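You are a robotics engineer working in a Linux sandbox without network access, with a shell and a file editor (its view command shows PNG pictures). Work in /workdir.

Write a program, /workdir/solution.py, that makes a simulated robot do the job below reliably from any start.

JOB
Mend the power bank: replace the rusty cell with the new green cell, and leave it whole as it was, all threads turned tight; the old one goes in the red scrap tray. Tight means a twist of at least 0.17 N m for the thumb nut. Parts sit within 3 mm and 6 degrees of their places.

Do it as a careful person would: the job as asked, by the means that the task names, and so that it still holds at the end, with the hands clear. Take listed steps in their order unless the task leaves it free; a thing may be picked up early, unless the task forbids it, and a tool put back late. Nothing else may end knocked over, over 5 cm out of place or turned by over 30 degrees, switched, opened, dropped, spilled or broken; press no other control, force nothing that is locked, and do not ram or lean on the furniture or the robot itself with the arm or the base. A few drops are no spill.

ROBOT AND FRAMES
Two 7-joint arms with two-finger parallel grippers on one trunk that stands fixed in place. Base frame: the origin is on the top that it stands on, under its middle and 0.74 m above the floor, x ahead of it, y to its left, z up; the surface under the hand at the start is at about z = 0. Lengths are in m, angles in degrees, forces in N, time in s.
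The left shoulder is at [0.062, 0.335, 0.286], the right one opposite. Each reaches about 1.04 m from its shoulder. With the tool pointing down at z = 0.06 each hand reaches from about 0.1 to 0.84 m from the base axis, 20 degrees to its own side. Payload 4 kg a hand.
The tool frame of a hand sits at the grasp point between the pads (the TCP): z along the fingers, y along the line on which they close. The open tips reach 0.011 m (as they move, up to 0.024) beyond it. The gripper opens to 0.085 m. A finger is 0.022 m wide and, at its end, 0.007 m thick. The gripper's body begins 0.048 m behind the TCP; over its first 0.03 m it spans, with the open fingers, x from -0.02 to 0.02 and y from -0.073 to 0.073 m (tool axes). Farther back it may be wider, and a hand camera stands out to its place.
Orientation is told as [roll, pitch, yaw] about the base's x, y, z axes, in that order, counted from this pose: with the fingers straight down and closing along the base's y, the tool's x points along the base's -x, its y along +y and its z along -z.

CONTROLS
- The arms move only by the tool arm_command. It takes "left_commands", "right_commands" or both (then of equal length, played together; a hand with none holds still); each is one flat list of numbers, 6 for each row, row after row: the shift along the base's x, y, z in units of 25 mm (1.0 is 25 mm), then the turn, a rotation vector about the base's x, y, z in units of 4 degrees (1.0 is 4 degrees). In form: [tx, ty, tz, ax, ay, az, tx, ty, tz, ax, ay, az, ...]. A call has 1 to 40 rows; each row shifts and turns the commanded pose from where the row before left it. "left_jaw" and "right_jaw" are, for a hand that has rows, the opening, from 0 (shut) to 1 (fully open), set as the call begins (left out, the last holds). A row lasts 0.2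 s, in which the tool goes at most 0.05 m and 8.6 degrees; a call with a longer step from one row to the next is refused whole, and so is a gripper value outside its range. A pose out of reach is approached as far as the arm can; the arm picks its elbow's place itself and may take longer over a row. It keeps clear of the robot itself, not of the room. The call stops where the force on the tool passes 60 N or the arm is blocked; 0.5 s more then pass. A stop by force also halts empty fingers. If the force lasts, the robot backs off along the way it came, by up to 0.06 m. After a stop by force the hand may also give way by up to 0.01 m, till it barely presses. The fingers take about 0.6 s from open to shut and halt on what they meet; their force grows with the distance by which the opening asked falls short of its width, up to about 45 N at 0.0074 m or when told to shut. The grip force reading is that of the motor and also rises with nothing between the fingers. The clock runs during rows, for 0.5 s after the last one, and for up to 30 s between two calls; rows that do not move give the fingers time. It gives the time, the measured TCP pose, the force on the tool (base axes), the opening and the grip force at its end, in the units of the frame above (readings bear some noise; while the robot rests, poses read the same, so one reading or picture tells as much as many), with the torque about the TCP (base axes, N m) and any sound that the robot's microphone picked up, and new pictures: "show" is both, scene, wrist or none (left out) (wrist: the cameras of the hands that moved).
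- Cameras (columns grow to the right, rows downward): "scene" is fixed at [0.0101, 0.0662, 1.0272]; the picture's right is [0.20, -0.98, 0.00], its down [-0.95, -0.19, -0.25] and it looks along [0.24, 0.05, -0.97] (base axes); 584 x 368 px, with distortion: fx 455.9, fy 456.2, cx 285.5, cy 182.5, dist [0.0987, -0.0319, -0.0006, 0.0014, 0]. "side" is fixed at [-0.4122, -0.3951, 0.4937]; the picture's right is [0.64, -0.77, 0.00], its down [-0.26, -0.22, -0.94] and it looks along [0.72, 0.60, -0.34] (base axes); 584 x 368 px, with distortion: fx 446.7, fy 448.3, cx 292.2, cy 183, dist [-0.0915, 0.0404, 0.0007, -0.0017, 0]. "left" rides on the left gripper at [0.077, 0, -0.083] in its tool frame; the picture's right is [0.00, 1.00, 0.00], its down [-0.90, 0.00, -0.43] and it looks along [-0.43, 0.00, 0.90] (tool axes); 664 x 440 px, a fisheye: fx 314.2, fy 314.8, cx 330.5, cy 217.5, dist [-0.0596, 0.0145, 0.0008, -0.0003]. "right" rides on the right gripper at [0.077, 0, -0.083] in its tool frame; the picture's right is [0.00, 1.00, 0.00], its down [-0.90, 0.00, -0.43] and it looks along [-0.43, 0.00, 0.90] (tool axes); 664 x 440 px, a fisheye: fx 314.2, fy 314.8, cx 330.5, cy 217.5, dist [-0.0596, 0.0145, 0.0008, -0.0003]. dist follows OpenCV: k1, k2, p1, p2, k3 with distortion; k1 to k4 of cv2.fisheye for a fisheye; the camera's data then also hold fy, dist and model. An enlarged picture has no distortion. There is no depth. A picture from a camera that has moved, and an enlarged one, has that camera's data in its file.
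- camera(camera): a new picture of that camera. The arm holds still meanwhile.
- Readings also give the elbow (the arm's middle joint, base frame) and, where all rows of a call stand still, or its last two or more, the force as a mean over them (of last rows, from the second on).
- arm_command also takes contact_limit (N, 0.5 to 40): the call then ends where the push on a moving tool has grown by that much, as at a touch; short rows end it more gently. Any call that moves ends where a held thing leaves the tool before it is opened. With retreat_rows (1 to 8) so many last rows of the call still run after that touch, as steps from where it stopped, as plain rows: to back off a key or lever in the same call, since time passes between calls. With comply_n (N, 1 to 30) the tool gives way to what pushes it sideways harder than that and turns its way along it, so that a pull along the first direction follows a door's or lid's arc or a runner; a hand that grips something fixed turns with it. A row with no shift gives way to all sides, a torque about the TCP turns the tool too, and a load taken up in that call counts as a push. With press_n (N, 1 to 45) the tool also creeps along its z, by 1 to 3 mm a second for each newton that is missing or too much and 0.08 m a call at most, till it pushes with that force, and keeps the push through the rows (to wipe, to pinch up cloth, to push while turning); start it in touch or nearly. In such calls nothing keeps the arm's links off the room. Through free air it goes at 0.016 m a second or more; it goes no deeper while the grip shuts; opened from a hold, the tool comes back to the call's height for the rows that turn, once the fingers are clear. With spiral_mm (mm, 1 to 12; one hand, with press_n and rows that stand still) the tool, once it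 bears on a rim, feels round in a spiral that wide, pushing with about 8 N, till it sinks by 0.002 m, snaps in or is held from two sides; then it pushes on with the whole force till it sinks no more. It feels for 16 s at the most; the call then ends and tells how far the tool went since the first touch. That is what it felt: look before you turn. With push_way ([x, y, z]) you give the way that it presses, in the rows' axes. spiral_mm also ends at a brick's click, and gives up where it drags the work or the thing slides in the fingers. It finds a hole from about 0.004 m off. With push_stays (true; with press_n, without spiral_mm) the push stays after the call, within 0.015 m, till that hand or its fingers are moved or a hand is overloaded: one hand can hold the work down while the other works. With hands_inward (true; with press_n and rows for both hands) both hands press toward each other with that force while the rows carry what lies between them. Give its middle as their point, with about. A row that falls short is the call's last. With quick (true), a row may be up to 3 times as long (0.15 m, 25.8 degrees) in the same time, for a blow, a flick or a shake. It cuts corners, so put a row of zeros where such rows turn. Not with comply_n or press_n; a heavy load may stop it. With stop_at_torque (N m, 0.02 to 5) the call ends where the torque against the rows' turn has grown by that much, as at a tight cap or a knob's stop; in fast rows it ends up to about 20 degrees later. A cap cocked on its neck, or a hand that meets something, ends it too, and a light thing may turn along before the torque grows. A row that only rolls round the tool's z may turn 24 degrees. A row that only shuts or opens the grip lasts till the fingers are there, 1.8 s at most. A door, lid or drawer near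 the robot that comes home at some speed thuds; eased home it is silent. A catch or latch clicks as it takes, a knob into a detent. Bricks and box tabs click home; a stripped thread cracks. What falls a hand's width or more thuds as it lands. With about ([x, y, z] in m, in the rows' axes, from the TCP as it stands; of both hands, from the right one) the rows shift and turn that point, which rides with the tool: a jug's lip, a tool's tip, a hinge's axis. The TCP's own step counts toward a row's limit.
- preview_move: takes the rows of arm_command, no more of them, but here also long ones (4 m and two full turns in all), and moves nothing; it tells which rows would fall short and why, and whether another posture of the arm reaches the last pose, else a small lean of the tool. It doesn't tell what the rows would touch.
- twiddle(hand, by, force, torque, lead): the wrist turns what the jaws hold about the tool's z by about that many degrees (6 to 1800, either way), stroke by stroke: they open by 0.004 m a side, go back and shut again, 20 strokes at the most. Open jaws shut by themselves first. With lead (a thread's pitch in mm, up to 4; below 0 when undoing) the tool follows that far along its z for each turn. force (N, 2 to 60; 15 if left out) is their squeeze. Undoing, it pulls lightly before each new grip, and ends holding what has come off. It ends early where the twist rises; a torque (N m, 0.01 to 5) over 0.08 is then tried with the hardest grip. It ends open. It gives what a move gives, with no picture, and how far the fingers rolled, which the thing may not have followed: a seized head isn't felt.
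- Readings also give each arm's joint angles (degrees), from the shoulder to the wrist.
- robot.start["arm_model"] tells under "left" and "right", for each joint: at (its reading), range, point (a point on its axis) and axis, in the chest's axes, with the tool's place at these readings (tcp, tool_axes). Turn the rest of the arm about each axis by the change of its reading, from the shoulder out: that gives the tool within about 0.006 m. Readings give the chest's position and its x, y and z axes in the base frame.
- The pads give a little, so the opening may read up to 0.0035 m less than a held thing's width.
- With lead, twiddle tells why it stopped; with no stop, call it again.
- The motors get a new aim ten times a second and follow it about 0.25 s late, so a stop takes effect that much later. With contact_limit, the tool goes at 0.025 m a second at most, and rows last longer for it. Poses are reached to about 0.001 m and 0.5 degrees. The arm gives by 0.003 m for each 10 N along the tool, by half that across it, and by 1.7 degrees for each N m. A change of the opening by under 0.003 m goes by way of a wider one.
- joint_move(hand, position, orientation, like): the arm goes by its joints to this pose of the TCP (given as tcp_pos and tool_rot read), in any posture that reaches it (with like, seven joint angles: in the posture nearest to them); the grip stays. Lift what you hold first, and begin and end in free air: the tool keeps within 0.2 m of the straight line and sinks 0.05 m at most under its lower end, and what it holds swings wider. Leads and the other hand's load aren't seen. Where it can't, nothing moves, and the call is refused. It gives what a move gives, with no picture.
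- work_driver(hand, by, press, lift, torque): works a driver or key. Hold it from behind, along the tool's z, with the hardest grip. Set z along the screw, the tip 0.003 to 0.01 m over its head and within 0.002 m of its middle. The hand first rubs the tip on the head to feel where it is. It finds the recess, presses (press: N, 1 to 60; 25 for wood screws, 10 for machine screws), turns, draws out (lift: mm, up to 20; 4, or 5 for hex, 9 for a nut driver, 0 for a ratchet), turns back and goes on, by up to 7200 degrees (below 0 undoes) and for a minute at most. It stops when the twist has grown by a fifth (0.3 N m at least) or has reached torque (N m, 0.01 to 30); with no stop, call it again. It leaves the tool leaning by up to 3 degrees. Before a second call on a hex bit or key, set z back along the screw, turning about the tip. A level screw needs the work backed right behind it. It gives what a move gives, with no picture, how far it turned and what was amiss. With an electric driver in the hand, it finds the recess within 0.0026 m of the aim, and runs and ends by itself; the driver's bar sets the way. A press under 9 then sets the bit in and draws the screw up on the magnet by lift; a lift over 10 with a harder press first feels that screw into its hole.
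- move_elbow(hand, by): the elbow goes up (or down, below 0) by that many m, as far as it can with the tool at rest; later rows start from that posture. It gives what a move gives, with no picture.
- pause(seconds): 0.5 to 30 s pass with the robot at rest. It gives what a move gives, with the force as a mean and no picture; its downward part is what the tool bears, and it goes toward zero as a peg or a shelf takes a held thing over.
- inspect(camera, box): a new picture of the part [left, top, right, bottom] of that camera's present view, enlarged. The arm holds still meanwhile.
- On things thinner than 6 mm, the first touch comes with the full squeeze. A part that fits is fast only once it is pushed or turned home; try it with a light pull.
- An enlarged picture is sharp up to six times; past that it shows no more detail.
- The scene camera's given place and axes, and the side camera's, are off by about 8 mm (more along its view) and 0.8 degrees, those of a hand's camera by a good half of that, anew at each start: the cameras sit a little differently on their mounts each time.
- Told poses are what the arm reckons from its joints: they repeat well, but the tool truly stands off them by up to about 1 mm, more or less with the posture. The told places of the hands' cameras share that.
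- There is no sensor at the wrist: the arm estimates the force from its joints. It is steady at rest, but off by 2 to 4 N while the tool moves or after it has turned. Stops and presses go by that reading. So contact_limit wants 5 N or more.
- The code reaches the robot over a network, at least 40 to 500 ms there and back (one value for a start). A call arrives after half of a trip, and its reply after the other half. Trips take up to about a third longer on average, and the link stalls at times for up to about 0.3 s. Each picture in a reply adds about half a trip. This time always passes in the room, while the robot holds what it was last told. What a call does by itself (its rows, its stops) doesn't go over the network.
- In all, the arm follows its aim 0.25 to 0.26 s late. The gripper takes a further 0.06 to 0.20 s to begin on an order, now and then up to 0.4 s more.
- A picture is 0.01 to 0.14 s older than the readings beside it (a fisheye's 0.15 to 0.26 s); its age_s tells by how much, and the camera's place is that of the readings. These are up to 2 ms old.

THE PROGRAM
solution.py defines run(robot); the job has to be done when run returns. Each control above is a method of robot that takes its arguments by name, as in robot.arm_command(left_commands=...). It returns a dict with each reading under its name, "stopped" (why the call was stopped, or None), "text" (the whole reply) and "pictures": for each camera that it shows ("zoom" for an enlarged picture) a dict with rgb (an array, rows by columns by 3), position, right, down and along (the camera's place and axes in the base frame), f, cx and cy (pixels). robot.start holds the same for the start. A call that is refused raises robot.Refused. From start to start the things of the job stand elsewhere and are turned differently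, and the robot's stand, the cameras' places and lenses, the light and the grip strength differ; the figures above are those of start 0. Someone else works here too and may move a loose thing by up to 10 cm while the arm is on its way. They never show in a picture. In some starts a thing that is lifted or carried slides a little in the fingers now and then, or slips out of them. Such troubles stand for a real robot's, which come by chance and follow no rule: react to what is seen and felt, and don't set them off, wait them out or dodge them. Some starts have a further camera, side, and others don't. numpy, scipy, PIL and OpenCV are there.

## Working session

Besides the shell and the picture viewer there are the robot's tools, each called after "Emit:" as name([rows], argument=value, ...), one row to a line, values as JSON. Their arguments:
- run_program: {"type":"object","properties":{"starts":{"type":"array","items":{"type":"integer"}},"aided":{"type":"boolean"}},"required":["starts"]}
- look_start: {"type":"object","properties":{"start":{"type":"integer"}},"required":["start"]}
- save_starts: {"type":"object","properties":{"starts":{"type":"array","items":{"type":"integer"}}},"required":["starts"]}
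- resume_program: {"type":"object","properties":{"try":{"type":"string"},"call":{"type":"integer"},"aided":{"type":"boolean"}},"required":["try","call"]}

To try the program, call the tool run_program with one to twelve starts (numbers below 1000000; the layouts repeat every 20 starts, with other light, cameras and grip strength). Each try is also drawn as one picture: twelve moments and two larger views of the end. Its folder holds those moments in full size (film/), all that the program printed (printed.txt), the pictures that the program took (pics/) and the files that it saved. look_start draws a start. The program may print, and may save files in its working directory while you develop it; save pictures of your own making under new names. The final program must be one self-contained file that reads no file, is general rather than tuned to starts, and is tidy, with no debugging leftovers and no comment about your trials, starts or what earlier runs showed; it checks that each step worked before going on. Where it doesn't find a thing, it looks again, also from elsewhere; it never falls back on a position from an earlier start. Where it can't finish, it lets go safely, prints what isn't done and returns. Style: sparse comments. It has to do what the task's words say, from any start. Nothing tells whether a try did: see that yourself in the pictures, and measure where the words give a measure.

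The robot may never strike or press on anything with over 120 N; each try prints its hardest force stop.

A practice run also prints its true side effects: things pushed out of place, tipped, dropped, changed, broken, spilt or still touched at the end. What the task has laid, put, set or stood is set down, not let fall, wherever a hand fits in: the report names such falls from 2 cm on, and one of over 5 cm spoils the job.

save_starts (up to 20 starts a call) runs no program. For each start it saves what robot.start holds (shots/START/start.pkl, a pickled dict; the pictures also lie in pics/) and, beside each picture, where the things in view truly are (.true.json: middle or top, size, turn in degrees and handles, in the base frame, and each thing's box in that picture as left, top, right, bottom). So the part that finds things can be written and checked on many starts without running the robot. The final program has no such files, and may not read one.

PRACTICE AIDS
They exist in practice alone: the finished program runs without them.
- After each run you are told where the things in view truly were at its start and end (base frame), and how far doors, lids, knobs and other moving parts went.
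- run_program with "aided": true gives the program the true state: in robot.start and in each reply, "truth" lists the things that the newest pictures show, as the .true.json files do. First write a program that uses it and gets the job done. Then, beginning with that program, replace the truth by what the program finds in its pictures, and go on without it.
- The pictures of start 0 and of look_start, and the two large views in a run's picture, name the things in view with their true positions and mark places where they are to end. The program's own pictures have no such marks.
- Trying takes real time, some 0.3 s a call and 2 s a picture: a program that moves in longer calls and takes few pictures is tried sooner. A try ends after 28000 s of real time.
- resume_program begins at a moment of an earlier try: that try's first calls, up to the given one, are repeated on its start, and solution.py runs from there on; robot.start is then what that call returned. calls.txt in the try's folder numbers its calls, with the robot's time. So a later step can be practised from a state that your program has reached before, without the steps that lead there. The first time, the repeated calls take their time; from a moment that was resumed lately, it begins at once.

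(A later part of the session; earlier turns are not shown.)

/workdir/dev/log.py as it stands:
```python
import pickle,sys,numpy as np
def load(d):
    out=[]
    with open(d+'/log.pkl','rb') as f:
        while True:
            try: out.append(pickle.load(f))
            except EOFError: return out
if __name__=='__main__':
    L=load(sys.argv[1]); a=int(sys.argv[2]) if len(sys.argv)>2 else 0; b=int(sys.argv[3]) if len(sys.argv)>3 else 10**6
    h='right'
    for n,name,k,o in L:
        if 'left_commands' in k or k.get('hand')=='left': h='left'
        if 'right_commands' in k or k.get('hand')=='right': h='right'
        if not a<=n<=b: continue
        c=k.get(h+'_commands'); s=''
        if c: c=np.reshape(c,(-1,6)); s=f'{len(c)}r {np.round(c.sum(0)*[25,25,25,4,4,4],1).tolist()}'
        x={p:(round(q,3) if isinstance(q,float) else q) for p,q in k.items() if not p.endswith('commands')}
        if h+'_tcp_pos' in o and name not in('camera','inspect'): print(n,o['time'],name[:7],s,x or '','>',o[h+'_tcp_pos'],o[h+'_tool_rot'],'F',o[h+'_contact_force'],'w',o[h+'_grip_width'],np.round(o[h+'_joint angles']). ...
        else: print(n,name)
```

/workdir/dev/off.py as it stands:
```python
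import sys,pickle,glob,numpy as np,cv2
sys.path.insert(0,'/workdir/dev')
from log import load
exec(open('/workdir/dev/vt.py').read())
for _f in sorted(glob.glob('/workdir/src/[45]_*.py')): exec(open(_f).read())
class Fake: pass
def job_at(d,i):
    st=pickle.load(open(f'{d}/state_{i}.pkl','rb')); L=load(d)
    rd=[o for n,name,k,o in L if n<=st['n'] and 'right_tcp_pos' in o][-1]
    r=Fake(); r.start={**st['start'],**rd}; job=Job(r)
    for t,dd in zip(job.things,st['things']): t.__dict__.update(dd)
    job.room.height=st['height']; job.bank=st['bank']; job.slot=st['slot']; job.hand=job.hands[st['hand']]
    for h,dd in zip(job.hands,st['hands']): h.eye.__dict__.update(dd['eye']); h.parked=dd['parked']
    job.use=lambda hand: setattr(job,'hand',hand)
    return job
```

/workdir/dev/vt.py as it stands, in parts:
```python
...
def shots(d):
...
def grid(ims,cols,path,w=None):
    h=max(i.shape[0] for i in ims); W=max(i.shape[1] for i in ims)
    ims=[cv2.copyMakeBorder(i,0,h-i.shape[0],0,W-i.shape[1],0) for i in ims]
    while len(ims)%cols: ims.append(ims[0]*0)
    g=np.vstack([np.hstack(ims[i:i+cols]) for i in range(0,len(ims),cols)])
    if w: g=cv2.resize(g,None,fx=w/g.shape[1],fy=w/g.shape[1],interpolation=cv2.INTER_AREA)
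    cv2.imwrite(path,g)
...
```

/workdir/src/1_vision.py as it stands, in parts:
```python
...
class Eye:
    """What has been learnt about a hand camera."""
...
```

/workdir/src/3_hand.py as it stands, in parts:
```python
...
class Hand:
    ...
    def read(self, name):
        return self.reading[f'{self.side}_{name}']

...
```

```bash
cd /workdir && sed -n '90,200p' runs/024_start47/out.txt | cut -c1-160 | grep -v "align\|cells" | tail -52; echo; sed -n '90,200p' runs/024_start57/out.txt | cut -c1-160 | grep -v "align\|cells"
```

```text
[471 1036s]    grip second thumb nut right turn 165 lean 30
[480 1058s]    locate second thumb nut True [423.2 -32.9   7. ] -15.2 tilt 180.0 [0.49 0.86] err [ 5.2 -2.9 -5. ] yaw 0.0 Ttilt 85
[485 1068s]      touch False [0.2 0.2 0.3] z 28.8 F [-2.5, -1.0, 1.3]
[487 1072s]      touch False [ 0.4 -0.1  0.3] z 57.6 F [0.5, 1.2, -2.6]
[492 1087s]    hold second thumb nut [ 1.7  0.  23.1] d [0. 0. 0. 0. 0. 0.] [0.31] w 0.0267 err [-0.5  6.3 -6.5] yaw 0.0 Ttilt 33
[494 1093s]      touch True [0.5 0.5 6.4] z 20.9 F [-0.3, -0.3, 1.1]
[494 1093s]    let go second thumb nut [340.  -10.   12.4] 90 gap -1.4
[497 1097s]    grip second thumb nut right turn 90 lean 30
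[504 1109s]    locate second thumb nut True [334.1  -8.8  11.9] 87.3 tilt 90.0 [0.69 0.36] err [1.1 5.2 4.9] yaw 0.0 Ttilt 0
[509 1119s]      touch False [-0.4  0.6 -0.1] z 28.7 F [0.0, 0.1, -0.3]
Trying to tighten the second nut: the fingers missed the second thumb nut
[510 1121s] !! TROUBLE; recover
[512 1126s] == 11 tighten the second nut
[513 1126s]    grip second thumb nut right turn 87 lean 30
[519 1134s]    locate second thumb nut True [335.8 -13.8  11.5] 84.5 tilt 90.0 [0.48 0.55] err [0.8 5.2 4.5] yaw 0.0 Ttilt 0
[522 1142s]      touch False [ 0.4 -0.3  0.4] z 28.8 F [-0.2, -1.1, -4.0]
Trying to tighten the second nut: the fingers missed the second thumb nut
[523 1144s] !! TROUBLE; recover
[525 1149s] == 11 tighten the second nut
[526 1149s]    grip second thumb nut right turn 84 lean 30
[532 1157s]    locate second thumb nut True [332.1 -20.2  11.4] 82.9 tilt 90.0 [0.59 0.6 ] err [1.1 5.8 4.4] yaw 0.0 Ttilt 0
[536 1166s]      touch False [ 0.   0.4 -0.6] z 27.6 F [1.5, 1.6, -1.3]
Trying to tighten the second nut: the fingers missed the second thumb nut
[537 1168s] !! TROUBLE; recover
[539 1172s] == 11 tighten the second nut
[540 1172s]    grip second thumb nut right turn 83 lean 30
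[546 1181s]    locate second thumb nut False [318.4 -28.6  11.3] 79.8 tilt 90.0 [0.78 0.67] err [2.4 5.4 4.3] yaw 0.0 Ttilt 0
[547 1181s]    grip second thumb nut right turn 80 lean 30
[554 1191s]    locate second thumb nut True [318.1 -28.9  11. ] 79.4 tilt 90.0 [0.71 0.57] err [2.1 5.1 4. ] yaw 0.0 Ttilt 0
[559 1201s]      touch False [ 0.3  0.5 -0.3] z 27.5 F [2.3, -1.6, -1.4]
[560 1203s] arm_command: stopped in row 2 (right hand): the held thing left the tool; the commanded pose is now the measured one 
Trying to tighten the second nut: the fingers missed the second thumb nut
[560 1203s] !! TROUBLE; recover
[562 1208s] == 11 tighten the second nut
[563 1208s]    grip second thumb nut right turn 79 lean 30
[569 1216s]    locate second thumb nut True [323.7 -36.8  10.9] 78.3 tilt 90.0 [0.45 0.71] err [1.7 5.2 3.9] yaw 0.0 Ttilt 0
[571 1222s]      touch False [-0.8  0.1  0.7] z 28.5 F [-0.7, -0.2, -0.8]
Trying to tighten the second nut: the fingers missed the second thumb nut
[572 1223s] !! TROUBLE; recover
[574 1228s] == 11 tighten the second nut
[575 1228s]    grip second thumb nut right turn 78 lean 30
[586 1244s]    contrast 0.04
[586 1244s]    axis [0. 0. 1.]
[586 1244s]    search second thumb nut [341.3 -58.9   6.7] 0 tilt 0 err [ 0.3 -0.9 -0.3] yaw 0.0 Ttilt 0
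[586 1244s]    locate second thumb nut False [341.3 -58.9   6.7] 0.0 tilt 0.0 [0.32] err [ 0.3 -0.9 -0.3] yaw 0.0 Ttilt 0
[587 1244s]    grip second thumb nut right turn 60 lean 0
[595 1257s]    locate second thumb nut True [341.7 -58.5   6.8] 59.8 tilt 0.0 [0.74 0.86] err [ 0.7 -0.5 -0.2] yaw 0.0 Ttilt 0
[599 1265s]      touch False [ 0.1 -0.5  0.2] z 26.5 F [1.7, 1.4, 1.3]
Trying to tighten the second nut: the fingers missed the second thumb nut
Not done: tighten the second nut
[600 1267s] !! TROUBLE; recover
[603 1273s] end; real 1512

[310 660s]      touch True [ 3.9 -0.9  9.9] z 36.7 F [2.6, -0.9, 0.3]
Trying to put the rusty cell in the tray: the fingers met something over the rusty cell
[310 660s] !! TROUBLE; recover
[312 664s] == 6 put the rusty cell in the tray
[313 664s]    grip rusty cell right turn -46 lean 0
[318 675s]    locate rusty cell True [324.3 -66.2   8.6] -45.5 tilt 90.0 [0.67 0.76] err [-1.7  0.8 -0.4] yaw 0.0 Ttilt 90
[323 684s]      touch True [ 0.7  0.4 10.9] z 36.0 F [-1.4, 0.3, 2.8]
Trying to put the rusty cell in the tray: the fingers met something over the rusty cell
[323 684s] !! TROUBLE; recover
[325 688s] == 6 put the rusty cell in the tray
[326 688s]    grip rusty cell right turn 134 lean 30
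[333 702s]    locate rusty cell True [325.  -66.5   9. ] 133.6 tilt 90.0 [0.84 0.87] err [-1.   0.5 -0. ] yaw 0.0 Ttilt 90
[340 714s]      touch True [ 3.7 -3.5  8.4] z 36.2 F [0.9, -2.6, 3.4]
Trying to put the rusty cell in the tray: the fingers met something over the rusty cell
Not done: put the rusty cell in the tray, put in the new cell, put back the contact board, put back the hood, tighten the first nut, tighten the second nut
[340 714s] !! TROUBLE; recover
[343 720s] end; real 884
```

```bash
cd /workdir && python3 dev/log.py runs/024_start47 586 603 | cut -c1-260; python3 dev/log.py runs/024_start47 508 512 | cut -c1-260
```

```text
586 inspect
587 preview_move
588 1247.9 arm_com 3r [0.0, 0.0, 12.8, 0.0, 0.0, 0.0]  > [0.2673, -0.0792, 0.1054] [0.1, 0.0, -165.5] F [-0.4, -0.9, -1.0] w 0.04 [70, 22, 25, 126, -16, 35, -18] 
589 1249.1 arm_com 2r [0.0, 0.0, 0.0, 0.0, 0.0, 0.0] {'right_jaw': 0.471} > [0.2673, -0.0793, 0.1052] [0.1, 0.0, -165.5] F [-1.1, -0.7, -1.0] w 0.04 [70, 22, 25, 126, -16, 35, -18] 
590 1250.8 arm_com 3r [0.0, 0.0, 39.8, 0.0, 0.0, 0.0]  > [0.2671, -0.0793, 0.146] [0.3, 0.0, -165.5] F [-1.3, -1.4, -0.2] w 0.04 [73, 17, 28, 123, -11, 43, -23] 
591 1253.3 arm_com 8r [46.5, -27.1, -1.0, 0.2, 0.2, 45.3]  > [0.313, -0.1061, 0.1443] [0.2, 0.1, -120.2] F [-2.5, 1.0, -1.1] w 0.04 [57, 18, 19, 121, -8, 42, 28] 
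592 1254.7 arm_com 3r [0.6, -0.3, -39.3, 0.0, 0.2, -0.0]  > [0.3137, -0.1065, 0.1049] [-0.3, -0.1, -120.2] F [-0.8, -1.6, -0.6] w 0.04 [54, 23, 17, 124, -12, 35, 31] 
593 camera
594 1257.0 arm_com 4r [27.6, 47.6, 0.1, -0.1, -0.3, -0.0]  > [0.3412, -0.0584, 0.1052] [0.2, 0.2, -120.3] F [-1.6, -0.3, 0.4] w 0.04 [56, 28, 16, 114, -12, 39, 27] 
595 camera
596 1259.5 arm_com 5r [0.5, -0.1, -55.9, -0.1, 0.3, 0.1]  > [0.3413, -0.0588, 0.0497] [-0.1, -0.2, -119.9] F [-2.4, -1.1, -1.4] w 0.04 [53, 35, 13, 117, -14, 30, 30] 
597 1261.1 arm_com 4r [0.3, 0.2, -0.2, 0.1, -0.1, -0.2]  > [0.3427, -0.0587, 0.0495] [-0.1, -0.2, -119.9] F [-1.1, -0.3, 0.5] w 0.04 [53, 35, 13, 116, -14, 30, 30] 
598 1262.7 arm_com 4r [-0.7, 0.2, -0.1, 0.1, -0.1, -0.2]  > [0.3417, -0.0582, 0.0488] [-0.1, -0.2, -120.4] F [-2.5, -1.6, -0.4] w 0.04 [54, 35, 14, 117, -16, 31, 31] 
599 1265.0 arm_com 7r [0.0, -0.3, -22.5, 0.1, -0.2, 0.2] {'contact_limit': 9} > [0.3418, -0.059, 0.0265] [0.1, 0.2, -120.4] F [1.7, 1.4, 1.3] w 0.04 [53, 38, 12, 118, -17, 26, 32] 
600 1266.7 arm_com 2r [0.0, 0.0, 0.0, 0.0, 0.0, 0.0] {'right_jaw': 0.0} > [0.3418, -0.0589, 0.0266] [0.1, 0.2, -120.4] F [1.1, 1.6, 1.3] w 0.0 [53, 38, 12, 118, -17, 26, 32] 
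601 1268.3 arm_com 2r [0.0, 0.0, 0.0, 0.0, 0.0, 0.0] {'right_jaw': 0.424} > [0.3418, -0.0589, 0.0265] [0.1, 0.2, -120.4] F [0.1, 1.3, 1.9] w 0.036 [53, 38, 12, 118, -17, 26, 32] 
602 1271.5 arm_com 11r [0.0, 0.0, 125.5, 0.0, 0.0, 0.0]  > [0.3416, -0.0588, 0.1517] [0.1, 0.2, -120.4] F [0.7, 4.1, 0.4] w 0.036 [57, 22, 18, 111, -9, 47, 25] 
603 1273.3 arm_com 5r [0.0, 0.0, 98.3, 0.0, 0.0, 0.0]  > [0.3416, -0.0588, 0.2505] [0.1, 0.3, -120.4] F [1.2, 2.1, -0.4] w 0.036 [60, 15, 21, 101, -6, 65, 22] 
508 1116.6 arm_com 4r [-0.3, 0.3, 0.2, -0.1, 0.1, 0.1]  > [0.3358, 0.0236, 0.056] [0.1, -30.4, -92.3] F [-0.2, 2.4, -2.2] w 0.0403 [68, 55, 13, 76, 4, 76, 28] 
509 1119.4 arm_com 10r [-0.9, -15.6, -27.2, 0.4, 0.1, -0.4] {'contact_limit': 9} > [0.3345, 0.0086, 0.0287] [0.2, -30.0, -92.8] F [0.0, 0.1, -0.3] w 0.0403 [67, 56, 13, 80, 4, 71, 27] 
510 1121.1 arm_com 2r [0.0, 0.0, 0.0, 0.0, 0.0, 0.0] {'right_jaw': 0.0} > [0.3351, 0.0097, 0.031] [-0.2, -29.7, -92.6] F [0.4, 1.5, 3.6] w 0.0 [67, 56, 12, 80, 4, 71, 28] 
511 1123.2 arm_com 2r [0.0, 0.0, 0.0, 0.0, 0.0, 0.0] {'right_jaw': 0.424} > [0.3351, 0.0097, 0.0311] [-0.3, -29.8, -92.6] F [-0.8, 0.3, -1.9] w 0.036 [67, 56, 12, 80, 4, 71, 28] 
512 1126.2 arm_com 11r [0.0, 0.0, 120.9, 0.0, 0.0, 0.0]  > [0.335, 0.0084, 0.1498] [-0.3, -29.7, -92.7] F [-1.2, 0.5, -1.9] w 0.036 [66, 45, 12, 76, 6, 85, 29] 
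```

```bash
cd /workdir && cat > /tmp/t.py <<'E'
exec(open('dev/off.py').read())
S=shots('runs/024_start57')
for n in (265,281,291,307,333):
    p,tool,w,tr=S[n]
    print(n,[(t['name'][:10],np.round(np.array(t['centre'])*1e3).astype(int).tolist(),t.get('tilt')) for t in tr if 'centre' in t])
eye=Eye()
grid([cv2.resize(S[n][0]['rgb'][...,::-1].copy(),None,fx=1,fy=1) for n in (258,265,291,333)],2,'/tmp/a.png')
E
python3 /tmp/t.py; python3 dev/log.py runs/024_start57 266 272 | cut -c1-230
```

```text
265 [('green cell', [228, -17, 49], 0), ('green cell', [91, -32, 33], 0), ('green cell', [228, -62, 49], 0), ('green cell', [228, -85, 49], 0), ('blue conta', [420, 211, 6], 0), ('yellow hoo', [428, -4, 22], 90), ('thumb nut', [323, -33, 7], 0), ('thumb nut', [321, 31, 7], 0), ('rusty cell', [279, -113, 11], 94), ('red scrap ', [269, -199, 12], 0), ('power bank', [212, -40, 56], 0), ('leaflet', [568, -169, 133], 0)]
281 [('green cell', [228, 5, 49], 0), ('green cell', [228, -18, 49], 0), ('green cell', [91, -32, 33], 0), ('green cell', [228, -63, 49], 0), ('green cell', [228, -86, 49], 0), ('blue conta', [420, 211, 6], 0), ('yellow hoo', [428, -4, 22], 90), ('thumb nut', [323, -33, 7], 0), ('thumb nut', [321, 31, 7], 0), ('rusty cell', [326, -67, 9], 90), ('red scrap ', [269, -199, 12], 0), ('power bank', [212, -40, 56], 0), ('leaflet', [568, -169, 133], 0)]
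291 [('green cell', [228, 5, 49], 0), ('green cell', [228, -18, 49], 0), ('green cell', [91, -32, 33], 0), ('green cell', [228, -63, 49], 0), ('green cell', [228, -86, 49], 0), ('blue conta', [420, 211, 6], 0), ('yellow hoo', [428, -4, 22], 90), ('thumb nut', [323, -33, 7], 0), ('thumb nut', [321, 31, 7], 0), ('rusty cell', [326, -67, 9], 90), ('power bank', [212, -40, 56], 0), ('red scrap ', [269, -199, 12], 0), ('leaflet', [568, -169, 133], 0)]
307 [('green cell', [228, 5, 49], 0), ('green cell', [228, -18, 49], 0), ('green cell', [91, -32, 33], 0), ('green cell', [228, -63, 49], 0), ('green cell', [228, -86, 49], 0), ('blue conta', [420, 211, 6], 0), ('yellow hoo', [428, -4, 22], 90), ('thumb nut', [324, -32, 7], 0), ('thumb nut', [321, 31, 7], 0), ('rusty cell', [326, -67, 9], 90), ('power bank', [212, -40, 56], 0), ('red scrap ', [269, -199, 12], 0), ('leaflet', [568, -169, 133], 0)]
333 [('green cell', [228, 5, 49], 0), ('green cell', [228, -18, 49], 0), ('green cell', [91, -32, 33], 0), ('green cell', [228, -63, 49], 0), ('green cell', [228, -86, 49], 0), ('blue conta', [420, 211, 6], 0), ('yellow hoo', [428, -4, 22], 90), ('thumb nut', [325, -31, 7], 0), ('thumb nut', [321, 31, 7], 0), ('rusty cell', [326, -67, 9], 90), ('power bank', [212, -40, 56], 0), ('red scrap ', [269, -199, 12], 0), ('leaflet', [568, -169, 133], 0)]
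266 582.9 arm_com 6r [-19.0, 18.6, -42.9, 0.1, -0.1, 0.5]  > [0.2771, -0.112, 0.0525] [0.1, -29.8, 135.3] F [2.2, -2.3, 1.7] w 0.0368 [49, 44, 44, 127, -62, 63, -2] 
267 584.4 arm_com 4r [-1.1, 0.8, -0.1, 0.1, 0.1, 0.4]  > [0.2772, -0.1112, 0.0524] [-0.3, -29.9, 136.1] F [4.4, -3.7, 0.7] w 0.0368 [49, 44, 44, 127, -62, 63, -2] 
268 585.9 arm_com 4r [-1.1, 0.2, -0.0, -0.1, 0.2, -0.1]  > [0.2768, -0.1116, 0.0523] [-0.3, -29.8, 136.1] F [5.5, -4.1, 1.3] w 0.0368 [49, 44, 43, 127, -62, 63, -2] 
269 587.4 arm_com 4r [-0.9, 0.5, 0.1, -0.0, 0.2, -0.1]  > [0.2764, -0.1117, 0.0522] [0.3, -30.1, 135.9] F [6.3, -3.9, -0.7] w 0.0368 [50, 44, 44, 127, -62, 64, -2] 
270 588.7 arm_com 10r [-10.3, 10.0, -22.7, 0.1, -0.3, -0.2] {'contact_limit': 9} > [0.277, -0.1108, 0.0519] [0.2, -30.0, 136.0] F [2.9, 1.1, 3.0] w 0.0368 [50, 44, 44, 127, -62, 64, -2] stopped in row 3 (right hand): the force on 
271 590.1 arm_com 2r [0.0, 0.0, 0.0, 0.0, 0.0, 0.0] {'right_jaw': 0.621} > [0.2781, -0.1119, 0.0513] [0.0, -29.9, 135.9] F [4.2, -1.0, -0.2] w 0.0532 [49, 44, 44, 127, -62, 64, -2] 
272 592.6 arm_com 9r [0.0, 0.0, 100.7, 0.0, 0.0, 0.0]  > [0.2769, -0.1117, 0.1526] [0.2, -30.0, 135.9] F [2.1, 0.2, 2.2] w 0.0528 [56, 29, 52, 123, -47, 72, -19] 
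```

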